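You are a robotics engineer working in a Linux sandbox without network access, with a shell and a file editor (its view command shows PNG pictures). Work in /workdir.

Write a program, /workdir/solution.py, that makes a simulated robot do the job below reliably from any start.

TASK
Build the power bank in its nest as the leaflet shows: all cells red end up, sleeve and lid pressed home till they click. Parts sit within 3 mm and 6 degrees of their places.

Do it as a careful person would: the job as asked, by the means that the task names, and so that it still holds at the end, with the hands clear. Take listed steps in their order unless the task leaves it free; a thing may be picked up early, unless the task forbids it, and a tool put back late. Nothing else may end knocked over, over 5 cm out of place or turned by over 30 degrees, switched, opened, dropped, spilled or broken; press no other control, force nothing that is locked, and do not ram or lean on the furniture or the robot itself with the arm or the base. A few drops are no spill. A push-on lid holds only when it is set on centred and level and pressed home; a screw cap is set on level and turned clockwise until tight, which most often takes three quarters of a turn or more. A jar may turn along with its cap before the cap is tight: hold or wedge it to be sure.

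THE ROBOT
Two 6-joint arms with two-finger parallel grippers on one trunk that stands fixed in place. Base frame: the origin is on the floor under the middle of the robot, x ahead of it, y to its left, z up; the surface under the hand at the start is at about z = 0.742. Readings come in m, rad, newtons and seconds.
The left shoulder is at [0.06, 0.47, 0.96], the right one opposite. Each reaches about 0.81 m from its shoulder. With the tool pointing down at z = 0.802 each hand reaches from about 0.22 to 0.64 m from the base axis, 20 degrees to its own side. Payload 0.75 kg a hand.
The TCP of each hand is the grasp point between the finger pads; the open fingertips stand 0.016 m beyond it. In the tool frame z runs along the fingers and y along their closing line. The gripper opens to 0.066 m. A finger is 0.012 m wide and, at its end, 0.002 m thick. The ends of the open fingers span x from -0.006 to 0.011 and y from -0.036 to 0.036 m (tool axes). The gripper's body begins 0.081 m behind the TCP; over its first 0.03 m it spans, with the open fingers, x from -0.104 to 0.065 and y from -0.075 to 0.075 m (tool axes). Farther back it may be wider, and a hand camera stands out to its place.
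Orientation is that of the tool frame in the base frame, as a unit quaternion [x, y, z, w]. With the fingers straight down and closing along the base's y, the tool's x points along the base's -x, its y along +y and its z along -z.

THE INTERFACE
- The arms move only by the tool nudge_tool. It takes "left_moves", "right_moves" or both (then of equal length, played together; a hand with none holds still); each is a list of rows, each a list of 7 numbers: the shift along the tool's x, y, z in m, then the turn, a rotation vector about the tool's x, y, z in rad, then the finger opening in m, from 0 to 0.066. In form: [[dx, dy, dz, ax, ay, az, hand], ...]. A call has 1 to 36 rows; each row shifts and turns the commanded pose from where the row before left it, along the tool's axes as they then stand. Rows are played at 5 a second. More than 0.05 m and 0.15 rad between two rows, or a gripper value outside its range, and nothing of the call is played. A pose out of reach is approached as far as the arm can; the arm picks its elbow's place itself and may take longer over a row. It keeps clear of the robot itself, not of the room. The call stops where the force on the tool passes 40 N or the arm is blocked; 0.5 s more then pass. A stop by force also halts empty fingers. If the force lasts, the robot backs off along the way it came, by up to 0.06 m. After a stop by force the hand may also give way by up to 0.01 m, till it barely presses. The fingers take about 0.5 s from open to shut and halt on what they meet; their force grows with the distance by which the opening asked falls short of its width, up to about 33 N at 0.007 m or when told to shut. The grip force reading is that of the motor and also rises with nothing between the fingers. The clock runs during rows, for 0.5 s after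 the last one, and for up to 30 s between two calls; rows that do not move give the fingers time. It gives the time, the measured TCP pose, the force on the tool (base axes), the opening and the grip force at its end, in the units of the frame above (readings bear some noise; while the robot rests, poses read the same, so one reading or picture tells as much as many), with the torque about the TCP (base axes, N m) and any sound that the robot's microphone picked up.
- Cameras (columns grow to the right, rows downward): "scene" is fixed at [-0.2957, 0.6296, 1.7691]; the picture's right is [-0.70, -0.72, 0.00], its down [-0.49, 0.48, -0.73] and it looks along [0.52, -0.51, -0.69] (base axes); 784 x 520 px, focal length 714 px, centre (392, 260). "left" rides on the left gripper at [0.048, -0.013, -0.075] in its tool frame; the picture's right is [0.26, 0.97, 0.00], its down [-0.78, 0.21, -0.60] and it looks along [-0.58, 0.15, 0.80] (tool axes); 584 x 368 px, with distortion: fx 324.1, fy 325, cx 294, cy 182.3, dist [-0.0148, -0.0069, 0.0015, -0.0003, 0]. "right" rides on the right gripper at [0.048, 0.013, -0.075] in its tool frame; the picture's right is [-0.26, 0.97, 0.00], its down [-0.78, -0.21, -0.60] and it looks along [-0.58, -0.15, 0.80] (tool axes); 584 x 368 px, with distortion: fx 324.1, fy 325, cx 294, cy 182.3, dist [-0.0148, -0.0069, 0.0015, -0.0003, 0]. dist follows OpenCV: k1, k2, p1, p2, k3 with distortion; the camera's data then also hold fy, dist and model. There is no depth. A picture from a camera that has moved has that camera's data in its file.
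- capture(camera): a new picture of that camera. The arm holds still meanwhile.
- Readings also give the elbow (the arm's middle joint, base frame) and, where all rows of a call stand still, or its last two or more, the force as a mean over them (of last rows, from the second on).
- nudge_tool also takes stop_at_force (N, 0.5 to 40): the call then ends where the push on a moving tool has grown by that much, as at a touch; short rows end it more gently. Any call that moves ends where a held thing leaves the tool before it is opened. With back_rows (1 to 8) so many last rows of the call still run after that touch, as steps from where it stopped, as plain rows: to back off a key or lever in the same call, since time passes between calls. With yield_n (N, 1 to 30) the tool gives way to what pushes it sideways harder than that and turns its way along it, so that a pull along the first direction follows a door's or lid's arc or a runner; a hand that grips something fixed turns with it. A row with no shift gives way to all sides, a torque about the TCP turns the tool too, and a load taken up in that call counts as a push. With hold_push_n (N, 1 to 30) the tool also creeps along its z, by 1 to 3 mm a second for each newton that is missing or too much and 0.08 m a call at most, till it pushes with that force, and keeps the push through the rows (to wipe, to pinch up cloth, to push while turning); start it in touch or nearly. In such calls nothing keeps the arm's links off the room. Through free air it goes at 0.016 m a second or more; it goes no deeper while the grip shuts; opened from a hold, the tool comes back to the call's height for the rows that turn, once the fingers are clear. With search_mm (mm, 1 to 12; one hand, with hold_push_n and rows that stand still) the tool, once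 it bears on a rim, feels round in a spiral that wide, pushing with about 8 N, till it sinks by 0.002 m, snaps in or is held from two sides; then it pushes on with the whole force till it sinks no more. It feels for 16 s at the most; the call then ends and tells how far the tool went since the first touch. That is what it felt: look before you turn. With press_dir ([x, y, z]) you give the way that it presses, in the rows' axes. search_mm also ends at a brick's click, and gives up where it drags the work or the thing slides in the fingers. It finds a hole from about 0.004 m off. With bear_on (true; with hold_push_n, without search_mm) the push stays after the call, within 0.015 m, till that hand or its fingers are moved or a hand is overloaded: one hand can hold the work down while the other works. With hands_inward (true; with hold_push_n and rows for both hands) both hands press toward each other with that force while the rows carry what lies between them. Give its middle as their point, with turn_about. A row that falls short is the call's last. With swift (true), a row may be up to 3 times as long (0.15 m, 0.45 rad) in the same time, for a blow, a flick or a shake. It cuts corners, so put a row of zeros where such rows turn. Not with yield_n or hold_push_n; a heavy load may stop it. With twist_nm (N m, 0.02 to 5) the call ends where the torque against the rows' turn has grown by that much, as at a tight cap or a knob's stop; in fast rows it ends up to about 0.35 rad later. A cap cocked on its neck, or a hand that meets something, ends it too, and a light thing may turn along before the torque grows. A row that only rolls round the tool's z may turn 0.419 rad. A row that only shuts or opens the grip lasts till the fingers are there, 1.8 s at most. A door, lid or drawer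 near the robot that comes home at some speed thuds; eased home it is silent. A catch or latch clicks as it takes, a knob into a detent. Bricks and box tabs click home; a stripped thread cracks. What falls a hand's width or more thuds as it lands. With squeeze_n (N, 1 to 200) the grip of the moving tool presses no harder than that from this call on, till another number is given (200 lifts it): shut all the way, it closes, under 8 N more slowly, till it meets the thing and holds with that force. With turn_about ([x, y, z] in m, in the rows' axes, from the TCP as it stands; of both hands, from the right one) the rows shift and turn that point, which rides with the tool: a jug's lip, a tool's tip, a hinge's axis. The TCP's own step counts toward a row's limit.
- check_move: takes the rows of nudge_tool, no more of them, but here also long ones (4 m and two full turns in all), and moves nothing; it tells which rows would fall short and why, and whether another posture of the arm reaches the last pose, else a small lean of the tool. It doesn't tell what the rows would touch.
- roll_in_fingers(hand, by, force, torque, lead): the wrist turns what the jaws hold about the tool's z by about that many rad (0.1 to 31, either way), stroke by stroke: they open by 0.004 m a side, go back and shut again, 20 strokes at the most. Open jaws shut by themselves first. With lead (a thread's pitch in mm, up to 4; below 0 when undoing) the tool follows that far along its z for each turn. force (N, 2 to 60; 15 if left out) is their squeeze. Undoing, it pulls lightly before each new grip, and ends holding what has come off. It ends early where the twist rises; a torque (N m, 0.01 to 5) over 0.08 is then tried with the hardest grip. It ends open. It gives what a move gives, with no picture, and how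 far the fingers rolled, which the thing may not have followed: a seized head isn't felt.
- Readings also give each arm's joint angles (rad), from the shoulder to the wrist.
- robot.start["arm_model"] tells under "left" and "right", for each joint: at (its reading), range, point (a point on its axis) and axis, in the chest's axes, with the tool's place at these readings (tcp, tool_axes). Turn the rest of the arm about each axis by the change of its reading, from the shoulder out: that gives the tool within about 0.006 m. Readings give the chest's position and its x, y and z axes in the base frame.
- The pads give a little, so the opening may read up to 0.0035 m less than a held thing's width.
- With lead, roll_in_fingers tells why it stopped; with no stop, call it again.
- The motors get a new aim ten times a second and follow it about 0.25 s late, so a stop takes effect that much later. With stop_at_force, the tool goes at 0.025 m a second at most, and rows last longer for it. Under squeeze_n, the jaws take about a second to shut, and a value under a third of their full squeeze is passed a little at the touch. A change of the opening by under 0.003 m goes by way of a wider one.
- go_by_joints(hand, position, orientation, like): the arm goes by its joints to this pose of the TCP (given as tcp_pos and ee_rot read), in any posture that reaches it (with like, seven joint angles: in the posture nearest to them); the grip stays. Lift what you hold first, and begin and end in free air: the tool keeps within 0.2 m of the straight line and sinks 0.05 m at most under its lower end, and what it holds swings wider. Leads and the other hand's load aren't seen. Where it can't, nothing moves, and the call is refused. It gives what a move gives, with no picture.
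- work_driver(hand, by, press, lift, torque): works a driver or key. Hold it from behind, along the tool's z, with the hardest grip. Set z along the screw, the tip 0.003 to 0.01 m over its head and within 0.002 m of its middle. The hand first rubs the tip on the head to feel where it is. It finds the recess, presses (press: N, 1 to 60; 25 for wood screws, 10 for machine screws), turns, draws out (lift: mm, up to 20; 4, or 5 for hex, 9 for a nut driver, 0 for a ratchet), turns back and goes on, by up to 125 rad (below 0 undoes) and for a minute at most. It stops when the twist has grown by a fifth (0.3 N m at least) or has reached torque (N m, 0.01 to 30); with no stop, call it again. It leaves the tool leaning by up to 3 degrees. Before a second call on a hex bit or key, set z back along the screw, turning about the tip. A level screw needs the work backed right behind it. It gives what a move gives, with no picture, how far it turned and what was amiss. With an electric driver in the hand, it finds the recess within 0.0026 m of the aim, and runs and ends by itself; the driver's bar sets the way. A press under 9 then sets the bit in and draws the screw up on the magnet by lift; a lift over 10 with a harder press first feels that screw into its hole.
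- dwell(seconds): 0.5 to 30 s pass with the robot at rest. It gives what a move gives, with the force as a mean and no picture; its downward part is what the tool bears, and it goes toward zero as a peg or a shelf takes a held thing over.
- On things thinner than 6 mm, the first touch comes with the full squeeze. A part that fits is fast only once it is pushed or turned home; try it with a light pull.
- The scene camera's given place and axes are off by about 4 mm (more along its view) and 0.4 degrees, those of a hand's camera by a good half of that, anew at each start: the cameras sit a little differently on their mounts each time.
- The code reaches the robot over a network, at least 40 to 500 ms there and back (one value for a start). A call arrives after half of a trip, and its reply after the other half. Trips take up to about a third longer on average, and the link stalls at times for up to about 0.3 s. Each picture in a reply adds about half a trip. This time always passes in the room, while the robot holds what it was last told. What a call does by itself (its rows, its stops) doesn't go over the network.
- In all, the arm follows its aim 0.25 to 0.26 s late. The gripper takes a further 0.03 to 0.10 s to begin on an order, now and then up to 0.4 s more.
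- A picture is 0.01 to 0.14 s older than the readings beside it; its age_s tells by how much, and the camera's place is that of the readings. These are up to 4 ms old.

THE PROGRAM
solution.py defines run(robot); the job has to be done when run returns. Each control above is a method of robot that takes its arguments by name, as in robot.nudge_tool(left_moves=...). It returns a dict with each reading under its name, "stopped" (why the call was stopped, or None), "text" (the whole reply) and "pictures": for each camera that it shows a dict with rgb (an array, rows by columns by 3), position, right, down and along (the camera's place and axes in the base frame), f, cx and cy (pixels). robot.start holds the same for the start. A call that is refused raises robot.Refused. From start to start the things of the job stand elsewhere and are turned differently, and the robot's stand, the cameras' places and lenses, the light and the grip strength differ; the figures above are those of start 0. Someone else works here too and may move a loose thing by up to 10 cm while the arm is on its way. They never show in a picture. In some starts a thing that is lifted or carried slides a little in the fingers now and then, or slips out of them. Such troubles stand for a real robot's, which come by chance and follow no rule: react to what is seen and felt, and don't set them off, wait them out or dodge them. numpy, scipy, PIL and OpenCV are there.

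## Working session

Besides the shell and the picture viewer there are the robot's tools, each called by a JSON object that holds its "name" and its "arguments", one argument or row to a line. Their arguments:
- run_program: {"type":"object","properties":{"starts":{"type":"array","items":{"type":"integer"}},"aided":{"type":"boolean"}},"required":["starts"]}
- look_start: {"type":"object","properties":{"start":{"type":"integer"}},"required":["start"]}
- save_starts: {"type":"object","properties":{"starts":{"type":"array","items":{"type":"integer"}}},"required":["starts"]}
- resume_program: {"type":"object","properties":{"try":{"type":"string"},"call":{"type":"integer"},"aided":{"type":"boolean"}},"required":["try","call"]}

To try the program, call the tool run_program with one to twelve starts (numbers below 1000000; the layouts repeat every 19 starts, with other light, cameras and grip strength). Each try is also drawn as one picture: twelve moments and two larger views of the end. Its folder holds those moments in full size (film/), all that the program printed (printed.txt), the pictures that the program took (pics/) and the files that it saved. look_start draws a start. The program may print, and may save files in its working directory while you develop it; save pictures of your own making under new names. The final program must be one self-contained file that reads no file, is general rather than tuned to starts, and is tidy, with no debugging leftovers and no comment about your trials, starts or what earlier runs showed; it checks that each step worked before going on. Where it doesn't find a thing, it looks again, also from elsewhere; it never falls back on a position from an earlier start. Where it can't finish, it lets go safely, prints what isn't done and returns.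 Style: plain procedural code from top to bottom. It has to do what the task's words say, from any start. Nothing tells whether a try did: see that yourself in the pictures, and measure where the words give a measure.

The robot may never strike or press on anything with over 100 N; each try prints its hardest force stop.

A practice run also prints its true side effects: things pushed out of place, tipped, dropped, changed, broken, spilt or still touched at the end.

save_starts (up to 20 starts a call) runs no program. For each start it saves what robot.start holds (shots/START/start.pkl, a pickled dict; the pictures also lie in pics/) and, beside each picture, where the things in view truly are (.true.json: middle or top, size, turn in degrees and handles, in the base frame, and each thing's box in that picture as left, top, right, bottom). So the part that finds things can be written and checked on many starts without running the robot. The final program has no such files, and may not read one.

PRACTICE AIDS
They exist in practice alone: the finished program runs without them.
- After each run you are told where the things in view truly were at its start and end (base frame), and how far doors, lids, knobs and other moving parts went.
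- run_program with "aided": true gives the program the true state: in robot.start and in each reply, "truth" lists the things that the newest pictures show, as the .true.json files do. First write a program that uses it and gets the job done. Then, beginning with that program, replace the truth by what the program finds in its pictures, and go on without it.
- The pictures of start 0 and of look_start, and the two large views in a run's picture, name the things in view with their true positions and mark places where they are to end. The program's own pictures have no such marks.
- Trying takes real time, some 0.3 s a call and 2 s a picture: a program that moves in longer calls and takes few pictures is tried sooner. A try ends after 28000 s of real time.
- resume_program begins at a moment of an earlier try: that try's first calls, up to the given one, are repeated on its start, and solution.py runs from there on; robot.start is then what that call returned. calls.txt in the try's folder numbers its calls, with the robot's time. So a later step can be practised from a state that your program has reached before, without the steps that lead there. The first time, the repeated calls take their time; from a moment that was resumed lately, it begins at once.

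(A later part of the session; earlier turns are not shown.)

View /workdir/v/m2.png

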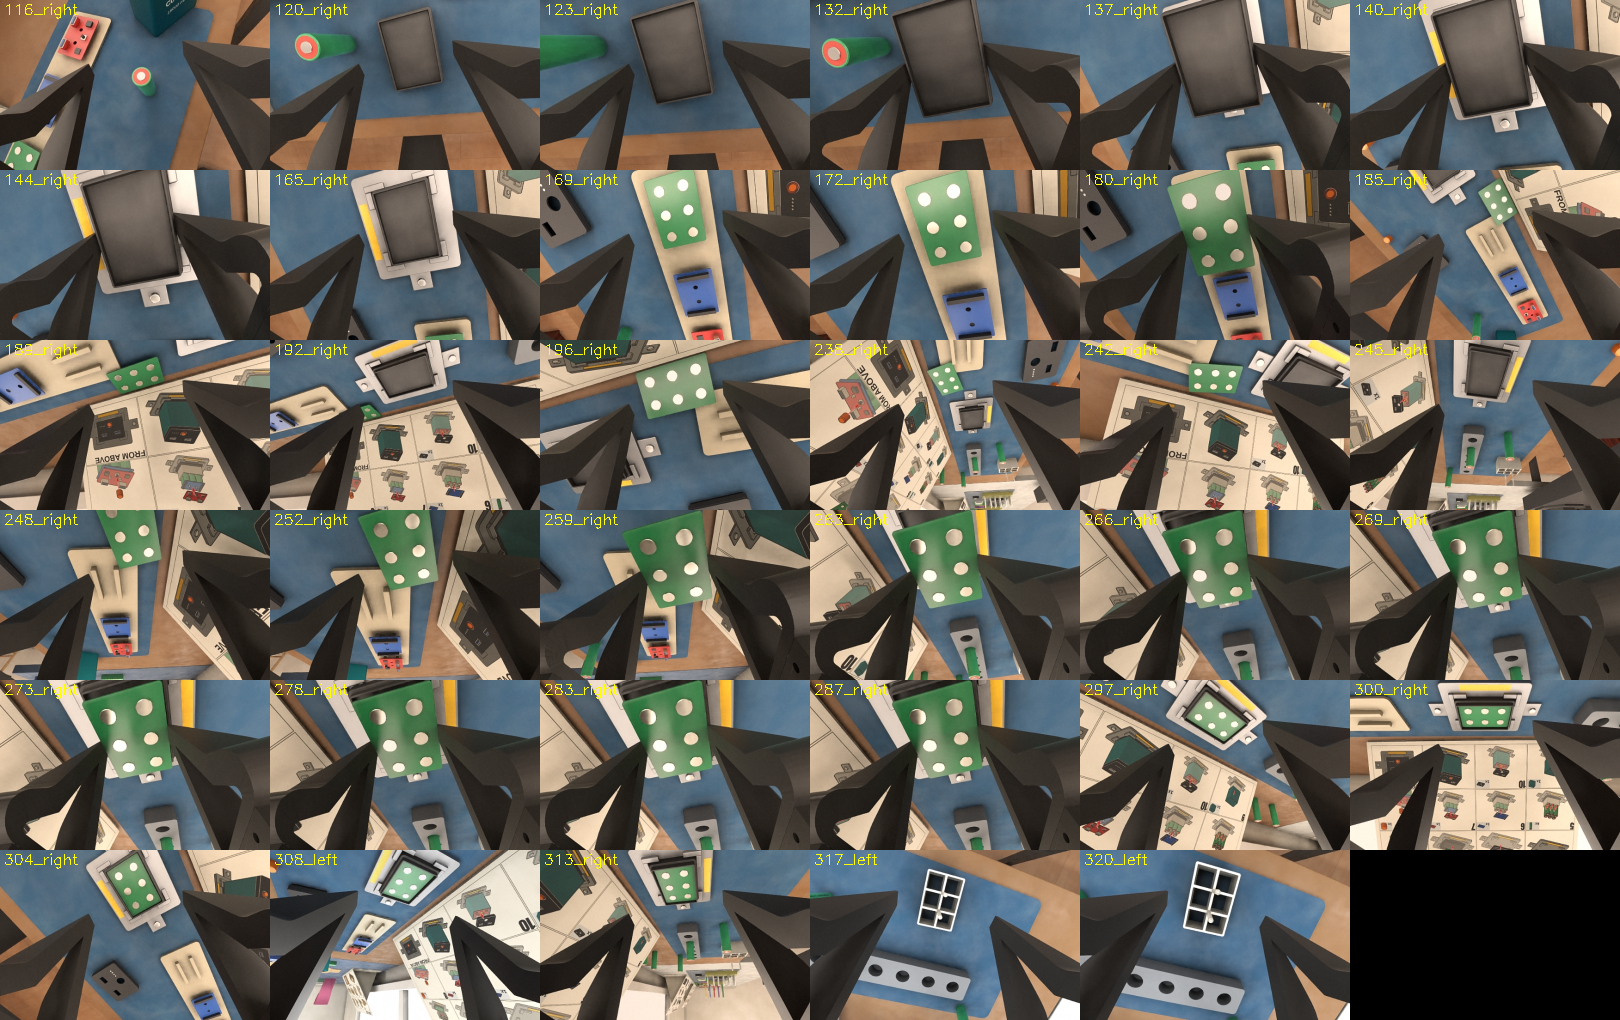

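{"name": "run_program", "arguments": {
  "starts": [171,172,173,174,175,176]
}}

```text
start 171: the program ran to its end; ended at 2331 s after 1134 calls; force stops 0; side effects: none; picture: runs/089_start171/film.png
truly, at the start (base frame, m): bottom cap middle [0.288, -0.068, 0.749], turned 90.0 degrees; green contact board middle [0.411, -0.188, 0.756], turned -93.0 degrees; cell cage middle [0.322, 0.296, 0.782], turned 54.0 degrees; cell middle [0.484, 0.282, 0.772], turned -49.0 degrees; cell middle [0.415, 0.305, 0.779], turned -50.0 degrees; cell middle [0.415, 0.265, 0.779], turned -10.0 degrees; cell middle [0.415, 0.225, 0.779], turned 30.0 degrees; cell middle [0.315, 0.066, 0.774], turned 27.0 degrees; blue contact board middle [0.405, -0.288, 0.759], turned -93.0 degrees; red control board middle [0.399, -0.387, 0.76], turned -93.0 degrees; sleeve middle [0.297, -0.441, 0.781], turned -167.0 degrees; port lid middle [0.239, 0.064, 0.749], turned -74.0 degrees; board rest middle [0.405, -0.288, 0.748], turned -93.0 degrees; leaflet middle [0.57, -0.006, 0.873], turned -91.0 degrees; cell stand middle [0.415, 0.245, 0.753], turned -90.0 degrees
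truly, at the end (base frame, m): bottom cap middle [0.4, 0.0, 0.755], turned -91.0 degrees; cell cage middle [0.4, 0.001, 0.797], turned -91.0 degrees; cell middle [0.411, 0.022, 0.791], turned 79.0 degrees; cell middle [0.388, 0.001, 0.791], turned -148.0 degrees; cell middle [0.389, 0.022, 0.791], turned 30.0 degrees; cell middle [0.389, -0.022, 0.791], turned -2.0 degrees; blue contact board middle [0.401, 0.001, 0.827], turned 89.0 degrees; red control board middle [0.4, 0.001, 0.836], turned -91.0 degrees; sleeve middle [0.419, -0.438, 0.787], turned -78.0 degrees; port lid middle [0.239, 0.064, 0.749], turned -74.0 degrees; board rest middle [0.405, -0.288, 0.748], turned -93.0 degrees; charger middle [0.243, -0.675, 0.753], turned -90.0 degrees; cable box middle [0.34, -0.675, 0.749], turned -92.0 degrees; cell stand middle [0.414, 0.246, 0.753], turned -90.0 degrees; boxed phone middle [0.12, -0.675, 0.75], turned -88.0 degrees
Setback: the right arm did not get there (stopped in row 7 (right hand): the held thing left the tool; the commanded pose is now the measured one).
Setback: no way is found to take the sleeve to its place.
Setback: no way is found to take the sleeve to its place.
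Setback: no way is found to take the sleeve to its place.
Setback: no way is found to take the sleeve to its place.
Setback: no way is found to take the sleeve to its place.
Setback: no way is found to take the sleeve to its place.
Not done: sleeve, lid.

start 172: the program ran to its end; ended at 2416 s after 1173 calls; force stops 0; side effects: none; picture: runs/089_start172/film.png
truly, at the start (base frame, m): bottom cap middle [0.261, 0.011, 0.749], turned 180.0 degrees; green contact board middle [0.414, -0.25, 0.756], turned -92.0 degrees; cell cage middle [0.312, 0.334, 0.782], turned -61.0 degrees; cell middle [0.264, 0.267, 0.774], turned -21.0 degrees; cell middle [0.484, 0.142, 0.772], turned 141.0 degrees; cell middle [0.323, 0.164, 0.774], turned -68.0 degrees; cell middle [0.34, 0.118, 0.774], turned 87.0 degrees; cell middle [0.275, 0.073, 0.774], turned 78.0 degrees; cell middle [0.272, -0.057, 0.774], turned -4.0 degrees; blue contact board middle [0.411, -0.35, 0.759], turned -92.0 degrees; red control board middle [0.408, -0.45, 0.76], turned -92.0 degrees; power button middle [0.227, -0.184, 0.747], turned 146.0 degrees; sleeve middle [0.301, -0.356, 0.781], turned -163.0 degrees; port lid middle [0.278, -0.115, 0.749], turned 175.0 degrees; cell stand middle [0.415, 0.145, 0.753], turned -90.0 degrees; board rest middle [0.411, -0.35, 0.748], turned -92.0 degrees
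truly, at the end (base frame, m): bottom cap middle [0.4, -0.1, 0.755], turned 90.0 degrees; cell cage middle [0.401, -0.101, 0.797], turned 90.0 degrees; cell middle [0.389, -0.1, 0.791], turned 72.0 degrees; cell middle [0.412, -0.078, 0.791], turned -112.0 degrees; cell middle [0.412, -0.122, 0.791], turned -10.0 degrees; cell middle [0.389, -0.079, 0.791], turned 124.0 degrees; cell middle [0.39, -0.123, 0.791], turned -173.0 degrees; blue contact board middle [0.4, -0.101, 0.827], turned 90.0 degrees; red control board middle [0.401, -0.101, 0.836], turned -88.0 degrees; power button middle [0.39, -0.102, 0.84], turned 88.0 degrees; sleeve middle [0.447, -0.307, 0.792], turned 59.0 degrees; port lid middle [0.278, -0.115, 0.749], turned 175.0 degrees; board rest middle [0.411, -0.35, 0.748], turned -92.0 degrees; divider middle [0.282, 0.755, 0.787], turned 0.0 degrees; divider middle [0.25, 0.755, 0.787], turned 0.0 degrees; divider middle [0.312, 0.755, 0.787], turned 0.0 degrees
Setback: the right arm did not get there (stopped in row 8 (right hand): the held thing left the tool; the commanded pose is now the measured one).
Setback: no way is found to take the sleeve to its place.
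Setback: no way is found to take the sleeve to its place.
Setback: no way is found to take the sleeve to its place.
Setback: no way is found to take the sleeve to its place.
Setback: no way is found to take the sleeve to its place.
Setback: no way is found to take the sleeve to its place.
Not done: sleeve, lid.

start 173: the program ran to its end; ended at 1512 s after 945 calls; force stops 0; side effects: none; picture: runs/089_start173/film.png
truly, at the start (base frame, m): bottom cap middle [0.326, -0.039, 0.749], turned 22.0 degrees; green contact board middle [0.465, -0.22, 0.756], turned -90.0 degrees; cell cage middle [0.445, 0.407, 0.782], turned 91.0 degrees; cell middle [0.379, 0.336, 0.774], turned 134.0 degrees; cell middle [0.561, 0.253, 0.772], turned 169.0 degrees; cell middle [0.465, 0.215, 0.779], turned -10.0 degrees; cell middle [0.516, 0.182, 0.774], turned 95.0 degrees; cell middle [0.353, 0.045, 0.774], turned 109.0 degrees; cell middle [0.363, -0.142, 0.774], turned -126.0 degrees; blue contact board middle [0.465, -0.32, 0.759], turned -90.0 degrees; red control board middle [0.465, -0.42, 0.76], turned -90.0 degrees; power button middle [0.353, -0.194, 0.748], turned 164.0 degrees; sleeve middle [0.334, -0.413, 0.781], turned -106.0 degrees; port lid middle [0.352, -0.306, 0.749], turned 157.0 degrees; cell stand middle [0.465, 0.195, 0.753], turned -90.0 degrees; board rest middle [0.465, -0.32, 0.748], turned -90.0 degrees
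truly, at the end (base frame, m): bottom cap middle [0.45, -0.05, 0.755], turned 90.0 degrees; red control board middle [0.451, -0.05, 0.836], turned -90.0 degrees; power button middle [0.44, -0.05, 0.84], turned -7.0 degrees; sleeve middle [0.45, -0.05, 0.795], turned 90.0 degrees; port lid middle [0.45, -0.05, 0.839], turned -89.0 degrees; board rest middle [0.465, -0.32, 0.748], turned -90.0 degrees; charger middle [0.293, -0.725, 0.753], turned -90.0 degrees; boxed phone middle [0.17, -0.725, 0.75], turned -88.0 degrees; cable box middle [0.39, -0.725, 0.749], turned -92.0 degrees; cell stand middle [0.465, 0.195, 0.753], turned -90.0 degrees
Setback: the green does not sit in its place.
Setback: the green does not sit in its place.
Setback: the green does not sit in its place.
Setback: no way is found to take the green to its place.
The power bank is built; sleeve and lid have clicked.

start 174: the program ran to its end; ended at 1353 s after 1072 calls; force stops 0; side effects: none; picture: runs/089_start174/film.png
truly, at the start (base frame, m): bottom cap middle [0.389, 0.126, 0.749], turned -121.0 degrees; green contact board middle [0.514, -0.225, 0.756], turned -94.0 degrees; cell cage middle [0.385, 0.392, 0.782], turned -170.0 degrees; cell middle [0.603, 0.346, 0.749], turned -93.0 degrees; cell middle [0.447, 0.31, 0.774], turned -27.0 degrees; cell middle [0.611, 0.234, 0.749], turned 93.0 degrees; cell middle [0.519, 0.161, 0.779], turned 30.0 degrees; cell middle [0.543, 0.017, 0.756], turned -103.0 degrees; cell middle [0.503, -0.039, 0.781], turned 166.0 degrees; blue contact board middle [0.508, -0.325, 0.759], turned -94.0 degrees; red control board middle [0.502, -0.425, 0.76], turned -94.0 degrees; power button middle [0.435, -0.264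, 0.748], turned -80.0 degrees; sleeve middle [0.38, -0.367, 0.781], turned -52.0 degrees; port lid middle [0.375, -0.034, 0.749], turned -89.0 degrees; board rest middle [0.508, -0.325, 0.748], turned -94.0 degrees; cell stand middle [0.519, 0.181, 0.753], turned -90.0 degrees
truly, at the end (base frame, m): bottom cap middle [0.5, -0.05, 0.755], turned -90.0 degrees; cell cage middle [0.499, -0.05, 0.797], turned 90.0 degrees; cell middle [0.489, -0.028, 0.791], turned -160.0 degrees; cell middle [0.511, -0.028, 0.791], turned -25.0 degrees; blue contact board middle [0.499, -0.05, 0.827], turned 90.0 degrees; red control board middle [0.499, -0.05, 0.836], turned -90.0 degrees; power button middle [0.489, -0.05, 0.84], turned 17.0 degrees; sleeve middle [0.5, -0.05, 0.795], turned -91.0 degrees; port lid middle [0.5, -0.05, 0.837], turned -91.0 degrees; board rest middle [0.508, -0.325, 0.748], turned -94.0 degrees; charger middle [0.343, -0.725, 0.753], turned -90.0 degrees; boxed phone middle [0.22, -0.725, 0.75], turned -88.0 degrees; cable box middle [0.44, -0.725, 0.749], turned -92.0 degrees; cell stand middle [0.519, 0.181, 0.753], turned -90.0 degrees
Setback: the left arm did not get there (stopped in row 8 (left hand): the held thing left the tool; the commanded pose is now the measured one).
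Setback: the cage does not sit in its place.
The power bank is built; sleeve and lid have clicked.

start 175: the program ran to its end; ended at 1139 s after 785 calls; force stops 0; side effects: none; picture: runs/089_start175/film.png
truly, at the start (base frame, m): bottom cap middle [0.348, 0.08, 0.749], turned -175.0 degrees; green contact board middle [0.46, -0.214, 0.756], turned -87.0 degrees; cell cage middle [0.352, 0.297, 0.782], turned -160.0 degrees; cell middle [0.605, 0.341, 0.772], turned -56.0 degrees; cell middle [0.465, 0.305, 0.779], turned -50.0 degrees; cell middle [0.282, 0.234, 0.774], turned 79.0 degrees; cell middle [0.392, 0.187, 0.774], turned -22.0 degrees; cell middle [0.283, 0.153, 0.774], turned 177.0 degrees; cell middle [0.302, -0.025, 0.774], turned -118.0 degrees; blue contact board middle [0.466, -0.314, 0.759], turned -87.0 degrees; red control board middle [0.472, -0.413, 0.76], turned -87.0 degrees; power button middle [0.317, -0.395, 0.748], turned -179.0 degrees; sleeve middle [0.34, -0.288, 0.781], turned 173.0 degrees; port lid middle [0.341, -0.14, 0.749], turned 29.0 degrees; cell stand middle [0.465, 0.245, 0.753], turned -90.0 degrees; leaflet middle [0.624, 0.0, 0.873], turned -90.0 degrees
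truly, at the end (base frame, m): bottom cap middle [0.45, 0.0, 0.755], turned -90.0 degrees; cell cage middle [0.45, 0.001, 0.797], turned -90.0 degrees; cell middle [0.462, 0.0, 0.791], turned -83.0 degrees; cell middle [0.462, -0.021, 0.791], turned 29.0 degrees; cell middle [0.439, 0.001, 0.791], turned 26.0 degrees; cell middle [0.44, -0.021, 0.791], turned 163.0 degrees; blue contact board middle [0.45, 0.0, 0.827], turned -90.0 degrees; red control board middle [0.451, 0.0, 0.836], turned -90.0 degrees; sleeve middle [0.45, 0.0, 0.795], turned 90.0 degrees; port lid middle [0.45, 0.0, 0.837], turned -90.0 degrees; charger middle [0.293, -0.675, 0.753], turned -90.0 degrees; board rest middle [0.466, -0.314, 0.748], turned -87.0 degrees; cable box middle [0.39, -0.675, 0.749], turned -92.0 degrees; cell stand middle [0.464, 0.245, 0.753], turned -89.0 degrees
Setback: the green does not sit in its place.
Setback: the left arm did not get there (stopped in row 7 (left hand): the held thing left the tool; the commanded pose is now the measured one).
The power bank is built; sleeve and lid have clicked.

start 176: the program ran to its end; ended at 983 s after 794 calls; force stops 0; side effects: none; picture: runs/089_start176/film.png
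truly, at the start (base frame, m): bottom cap middle [0.307, 0.161, 0.749], turned 101.0 degrees; green contact board middle [0.361, -0.243, 0.756], turned -83.0 degrees; cell cage middle [0.245, 0.004, 0.782], turned -58.0 degrees; cell middle [0.296, 0.282, 0.774], turned 153.0 degrees; cell middle [0.302, 0.233, 0.774], turned -81.0 degrees; cell middle [0.509, 0.237, 0.772], turned 37.0 degrees; cell middle [0.415, 0.175, 0.779], turned 30.0 degrees; cell middle [0.319, 0.023, 0.774], turned -34.0 degrees; cell middle [0.305, -0.097, 0.774], turned 46.0 degrees; blue contact board middle [0.374, -0.342, 0.759], turned -83.0 degrees; red control board middle [0.387, -0.441, 0.76], turned -83.0 degrees; power button middle [0.298, -0.162, 0.748], turned 20.0 degrees; sleeve middle [0.57, -0.382, 0.779], turned 116.0 degrees; port lid middle [0.259, -0.426, 0.749], turned 12.0 degrees; cell stand middle [0.415, 0.195, 0.753], turned -90.0 degrees; leaflet middle [0.574, -0.05, 0.873], turned -90.0 degrees
truly, at the end (base frame, m): bottom cap middle [0.4, -0.05, 0.755], turned -90.0 degrees; red control board middle [0.4, -0.05, 0.836], turned -89.0 degrees; power button middle [0.389, -0.05, 0.84], turned -161.0 degrees; sleeve middle [0.4, -0.05, 0.795], turned -90.0 degrees; port lid middle [0.4, -0.05, 0.837], turned -90.0 degrees; board rest middle [0.374, -0.342, 0.748], turned -83.0 degrees; charger middle [0.243, -0.725, 0.753], turned -90.0 degrees; cable box middle [0.34, -0.725, 0.749], turned -92.0 degrees; cell stand middle [0.414, 0.195, 0.753], turned -90.0 degrees; boxed phone middle [0.12, -0.725, 0.75], turned -88.0 degrees; divider middle [0.282, 0.805, 0.787], turned 0.0 degrees; divider middle [0.25, 0.805, 0.787], turned 0.0 degrees; divider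 middle [0.312, 0.805, 0.787], turned 0.0 degrees; divider middle [0.218, 0.805, 0.787], turned 0.0 degrees; divider middle [0.346, 0.805, 0.787], turned 0.0 degrees; divider stand middle [0.265, 0.805, 0.753], turned -90.0 degrees
Setback: the cap is not where it was.
The power bank is built; sleeve and lid have clicked.
```

```bash
cd /workdir; for s in 171 172; do ls runs/089_start$s/pics | grep -v json | sort -n | tail -130 | tr '\n' ' '; echo; echo; done; cat src/j_plan.py
```

```text
792_right.png 795_right.png 798_right.png 803_left.png 807_right.png 810_right.png 813_right.png 816_right.png 819_right.png 822_right.png 825_right.png 829_right.png 832_right.png 835_right.png 838_right.png 842_left.png 846_right.png 849_right.png 852_right.png 855_right.png 858_right.png 862_right.png 865_right.png 868_right.png 871_right.png 874_right.png 877_right.png 880_right.png 883_right.png 886_right.png 890_right.png 893_right.png 896_right.png 899_right.png 902_right.png 906_left.png 909_left.png 912_left.png 916_right.png 919_right.png 924_left.png 927_left.png 930_left.png 934_right.png 937_right.png 940_right.png 943_right.png 946_right.png 949_right.png 952_right.png 955_right.png 959_right.png 962_right.png 965_right.png 968_right.png 971_right.png 974_right.png 978_left.png 982_right.png 985_right.png 988_right.png 991_right.png 994_right.png 997_right.png 1000_right.png 1003_right.png 1007_right.png 1010_right.png 1013_right.png 1016_right.png 1019_right.png 1022_right.png 1025_right.png 1028_right.png 1031_right.png 1034_right.png 1037_right.png 1040_right.png 1043_right.png 1047_right.png 1050_right.png 1053_right.png 1056_right.png 1059_right.png 1062_right.png 1065_right.png 1068_right.png 1071_right.png 1074_right.png 1077_right.png 1080_right.png 1083_right.png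 1086_right.png 1089_right.png 1092_right.png 1095_right.png 1099_right.png 1102_right.png 1105_right.png 1108_right.png 1111_right.png 1114_right.png 1117_right.png 1120_right.png 1123_right.png 1126_right.png 1129_right.png 1132_right.png 1135_right.png 1138_right.png 1141_right.png 1145_right.png 1148_right.png 1151_right.png 1154_right.png 1157_right.png 1161_left.png 1165_right.png 1168_right.png 1172_left.png 1175_left.png 1178_left.png 1182_right.png 1185_right.png 1189_right.png 1192_right.png 1195_right.png 1198_right.png 1201_right.png 1204_right.png 

839_right.png 842_right.png 845_right.png 848_right.png 853_left.png 856_left.png 860_right.png 863_right.png 866_right.png 869_right.png 872_right.png 875_right.png 878_right.png 882_right.png 885_right.png 888_right.png 891_right.png 894_right.png 898_left.png 902_right.png 906_left.png 909_left.png 913_left.png 916_left.png 919_left.png 922_left.png 926_right.png 929_right.png 932_right.png 935_right.png 938_right.png 941_right.png 944_right.png 947_right.png 951_right.png 954_right.png 957_right.png 960_right.png 963_right.png 966_right.png 969_right.png 972_right.png 975_right.png 978_right.png 981_right.png 984_right.png 987_right.png 991_right.png 994_right.png 997_right.png 1000_right.png 1003_right.png 1006_right.png 1009_right.png 1012_right.png 1015_right.png 1018_right.png 1021_right.png 1025_right.png 1028_right.png 1031_right.png 1034_right.png 1037_right.png 1040_right.png 1043_right.png 1046_right.png 1049_right.png 1052_right.png 1055_right.png 1059_right.png 1062_right.png 1065_right.png 1068_right.png 1071_right.png 1074_right.png 1077_right.png 1080_right.png 1083_right.png 1086_right.png 1089_right.png 1092_right.png 1095_right.png 1099_right.png 1102_right.png 1105_right.png 1108_right.png 1111_right.png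 1114_right.png 1117_right.png 1120_right.png 1123_right.png 1126_right.png 1129_right.png 1132_right.png 1135_right.png 1139_right.png 1142_right.png 1145_right.png 1148_right.png 1151_right.png 1154_right.png 1157_right.png 1160_right.png 1163_right.png 1166_right.png 1169_right.png 1172_right.png 1175_right.png 1178_right.png 1181_right.png 1185_right.png 1188_right.png 1191_right.png 1194_right.png 1197_right.png 1200_right.png 1203_right.png 1206_right.png 1209_right.png 1212_right.png 1215_right.png 1218_right.png 1221_right.png 1224_right.png 1227_right.png 1230_right.png 1233_right.png 1236_right.png 1239_right.png 1243_right.png 

# ----------------------------------------------------------------------------
# Planning: which hand, which grip, and whether the thing has to be set down on
# the way so that it can be gripped anew or by the other hand.
# ----------------------------------------------------------------------------

HOVER = 45 * MM
RELAY_COST = 9


def site(base, offset, entry=0.0, lift=0.0, cost=0.0):
    """A place for a thing: an offset from another thing, or a pose if `base` is None. The thing
    first meets something at `entry` above the place, and it is let go at `lift` above it."""
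    return Record(base=base, offset=offset, entry=entry, lift=lift, cost=cost)


def pose_at(place):
    return place.base.pose @ place.offset if place.base else place.offset


def spins_of(thing):
    return np.array([level((0, 0, 0), k * 2 * np.pi / thing.folds) for k in range(thing.folds)])


def is_lying(thing):
    """Whether a thing is not upright; for a held one, whether it was picked up so."""
    return thing.lay if thing.holder else tilt_of(thing.pose) > 0.5


def is_thin(thing):
    """Whether a thing is so thin that, to pick it off the table, the fingertips have to touch that."""
    return thing.height < 5 * MM


def cell_grips(thing):
    """The camera sees a cell swing in the fingers only if it does not look along it."""
    for (rank, height), tilt, flip in itertools.product(enumerate(thing.tips), range(0, 181, 10), (0, np.pi)):
        R = about_y(np.pi - tilt * DEG) @ about_z(flip)
        grip = pose(UP * (height + 4 * MM) - R @ (TIP - 4 * MM * UP), R)
        yield grip, 0.5 * rank + 2 * max(1 - abs(apply(grip, (48 * MM, 0, -75 * MM))[0]) / (25 * MM), 0)


def upright_grips(thing):
    """Grips across a part's width. Near the cap's ends, the fingertips would come close to the nest's brackets."""
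    tilts, offsets = range(-44, 45, 4), (0,) if thing.folds == ROUND else range(-24, 25, 8)
    for (rank, height), tilt, flip, x in itertools.product(enumerate(thing.tips), tilts, (0, np.pi), offsets):
        R = about_y(np.pi - tilt * DEG) @ about_z(flip)
        tip = (x * MM, 0, height + TIP_HALF_WIDTH * abs(np.sin(tilt * DEG)))
        yield pose(tip - R @ TIP, R), 1.5 * rank + (x / 13) ** 2 + 4 * (thing.kind == "cap" and abs(x) > 16)


def righting_grips(thing):
    """Grips from all round, for a part that has fallen over."""
    closing = turn((np.pi / 2 * on_its_side(thing), 0, 0))
    for quarter, along, tilt, flip in itertools.product(range(4), (-0.6, 0, 0.6), range(-60, 61, 10), (0, np.pi)):
        face = pose(UP * thing.height / 2, closing @ about_y(quarter * np.pi / 2))
        length, _, depth = np.abs((2 * thing.form["high"][0], thing.width, thing.height) @ face[:3, :3])
        R = about_y(np.pi - tilt * DEG) @ about_z(flip)
        sunk = min(0.6 * depth + 2 * MM, 12 * MM) - 0.6 * TIP_HALF_WIDTH * abs(np.sin(tilt * DEG))
        if length > 20 * MM or not along:
            yield face @ pose((along * length / 2, 0, depth / 2 - sunk) - R @ TIP, R), 2 * along ** 2


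def grips_of(thing):
    """Tool poses in the thing's frame, and their costs."""
    grips = cell_grips if thing.kind == "cell" else righting_grips if is_lying(thing) else upright_grips
    return [np.array(column, float) for column in zip(*grips(thing))]


def posture_cost(arm, tools):
    """How awkward each tool pose is for the arm; infinite where it cannot be held above the table."""
    q = motor_angles(arm, tools)
    bend = np.maximum(q[..., 2] + arm.zeros[2] - ELBOW_CRANK, 0.01)
    tilt = np.arccos(np.clip(-tools[..., 2, 2], -1, 1))
    cost = (tilt / (45 * DEG)) ** 2 + (0.7 / bend) ** 2 + (0.35 / np.maximum(q[..., 4], 0.01)) ** 2
    lowest = (tools[..., 2, :3] @ HAND["corners"].T).min(axis=-1) + tools[..., 2, 3]
    cost += 50 * np.maximum(q[..., 1] - HIGHEST[1] + 0.1, 0)
    fine = ((q > LOWEST + 0.1) & (q < HIGHEST - (0.1, 0.04, 0.1, 0.1, 0.1, 0.1))).all(axis=-1)
    fine &= (bend > 0.25) & (q[..., 4] > 0.2)
    return np.where(fine & (lowest > TABLE + 17 * MM), cost, np.inf)


def opening_for(thing, margin=None):
    """The opening with this margin a side, or else the one for picking up.
    A lying cell needs less, since it guides the fingers round itself."""
    margin = margin or (2.7 if thing.kind == "cell" and is_lying(thing) else 4) * MM
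    return min(width_of(thing) + 2 * margin, WIDE_OPEN)


def crowding(arm, thing, T, tool, opening, cloud):
    """The cost of the hand's nearness to other things while it handles `thing` at T."""
    jaws = jaws_shape(round(opening / MM))
    room = room_to_fixtures(arm, motor_angles(arm, tool), opening)
    if room < 0.8 * MM or lowest_of([(jaws, tool)]) < TABLE - (5 if is_thin(thing) else 2) * MM:
        return np.inf
    room = min(room, room_to_fixtures(arm, motor_angles(arm, raised(tool, 20 * MM)), WIDE_OPEN),
               distance_to(HAND, tool, np.r_[cloud, apply(T, thing.cloud)]) - 3 * MM, distance_to(jaws, tool, cloud))
    return (3 * MM / room) ** 1.5 if room > 0.8 * MM else np.inf


def leans_for(thing):
    """Slight changes to the first grip, in the thing's frame, for where the plain grips are awkward.
    An upright part is gripped leaning away from the robot; a lying one less deeply, and turned a little."""
    if thing.holder or thing.folds == ROUND and not is_lying(thing):
        return []
    if is_lying(thing):
        shallow = inv(thing.pose) @ raised(thing.pose, 2.5 * MM)
        return [shallow @ pose(R=about_z(spin * DEG)) for spin in ((0, 5, -5) if thing.folds == ROUND else (0,))]
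    pivot, side = pose(UP * thing.tips[0]), np.sign(thing.pose[0, 1])
    return [pivot @ pose(R=turn((-side * roll * DEG, 0, 0))) @ inv(pivot) for roll in (4, 8)]


def plan(job, thing, goals, spots, obstacles, lean):
    """The next leg of the cheapest way to one of the goals, or None if there is none.

    Costs are tabled by place, grip (with its hand) and spin. Nearness to other things is
    worked out only for the entries that the cheapest way would use. After setbacks the
    grips' costs are shuffled, so that the same failure is not repeated."""
    grips, grip_costs = grips_of(thing)
    arms = [arm for arm in job.arms.values() for _ in grips]
    grips, grip_costs = np.r_[grips, grips], np.r_[grip_costs, grip_costs]
    grip_costs += job.dice.uniform(0, 3 * max(job.setbacks - 1, 0), len(grips))
    if thing.holder:
        arms, grips, grip_costs = arms + [thing.holder], np.r_[grips, [inv(thing.pose)]], np.r_[grip_costs, 0]
    spins, cloud = spins_of(thing), cloud_of(other for other in obstacles if other is not thing)
    places = [site(None, pose_of(thing) @ lean)] + goals + spots
    poses = np.array([raised(pose_at(place), place.lift) for place in places])
    table = np.empty((len(places), len(grips), len(spins)))
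    for arm in job.arms.values():
        own = np.array([other is arm for other in arms])
        for i, place in enumerate(places):
            tools = poses[i] @ spins @ grips[own, None]
            above = posture_cost(arm, raised(tools, place.entry - place.lift + HOVER))
            table[i, own] = (posture_cost(arm, tools) + 0.2 * above) * (2 if place.base else 1) + place.cost
    if thing.holder:
        table[0] = np.inf
        table[0, -1] = 0
    checked, best, first_spot = {(0, len(grips) - 1, 0)} if thing.holder else set(), table.min(axis=2), 1 + len(goals)
    while True:
        stops = [best[1:first_spot]]
        for _ in range(2 if spots else 0):
            onward = (best[first_spot:] + grip_costs + np.min(stops[-1], axis=0)).min(axis=1) + RELAY_COST
            stops.append(np.r_[best[1:first_spot], best[first_spot:] + onward[:, None]])
        way, total, i = [], None, 0
        for costs in stops[::-1]:
            by_grip = best[i] + grip_costs + costs.min(axis=0)
            g = by_grip.argmin()
            total = total or by_grip[g]
            way += [(i, g, table[i, g].argmin())]
            i = 1 + costs[:, g].argmin()
            way += [(i, g, table[i, g].argmin())]
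            if i < first_spot:
                break
        if not np.isfinite(total):
            return None
        if checked.issuperset(way):
            (_, g, before), (i, _, after) = way[:2]
            return Record(arm=arms[g], grip=lean @ spins[before] @ grips[g], place=places[i], cost=total,
                          spin=spins[after] @ inv(spins[before]), tool=poses[i] @ spins[after] @ grips[g])
        for i, g, s in set(way) - checked:
            checked.add((i, g, s))
            opening = opening_for(thing, 2 * MM if 0 < i < first_spot else None)
            table[i, g, s] += crowding(arms[g], thing, poses[i], poses[i] @ spins[s] @ grips[g], opening, cloud)
            best[i, g] = table[i, g].min()
```

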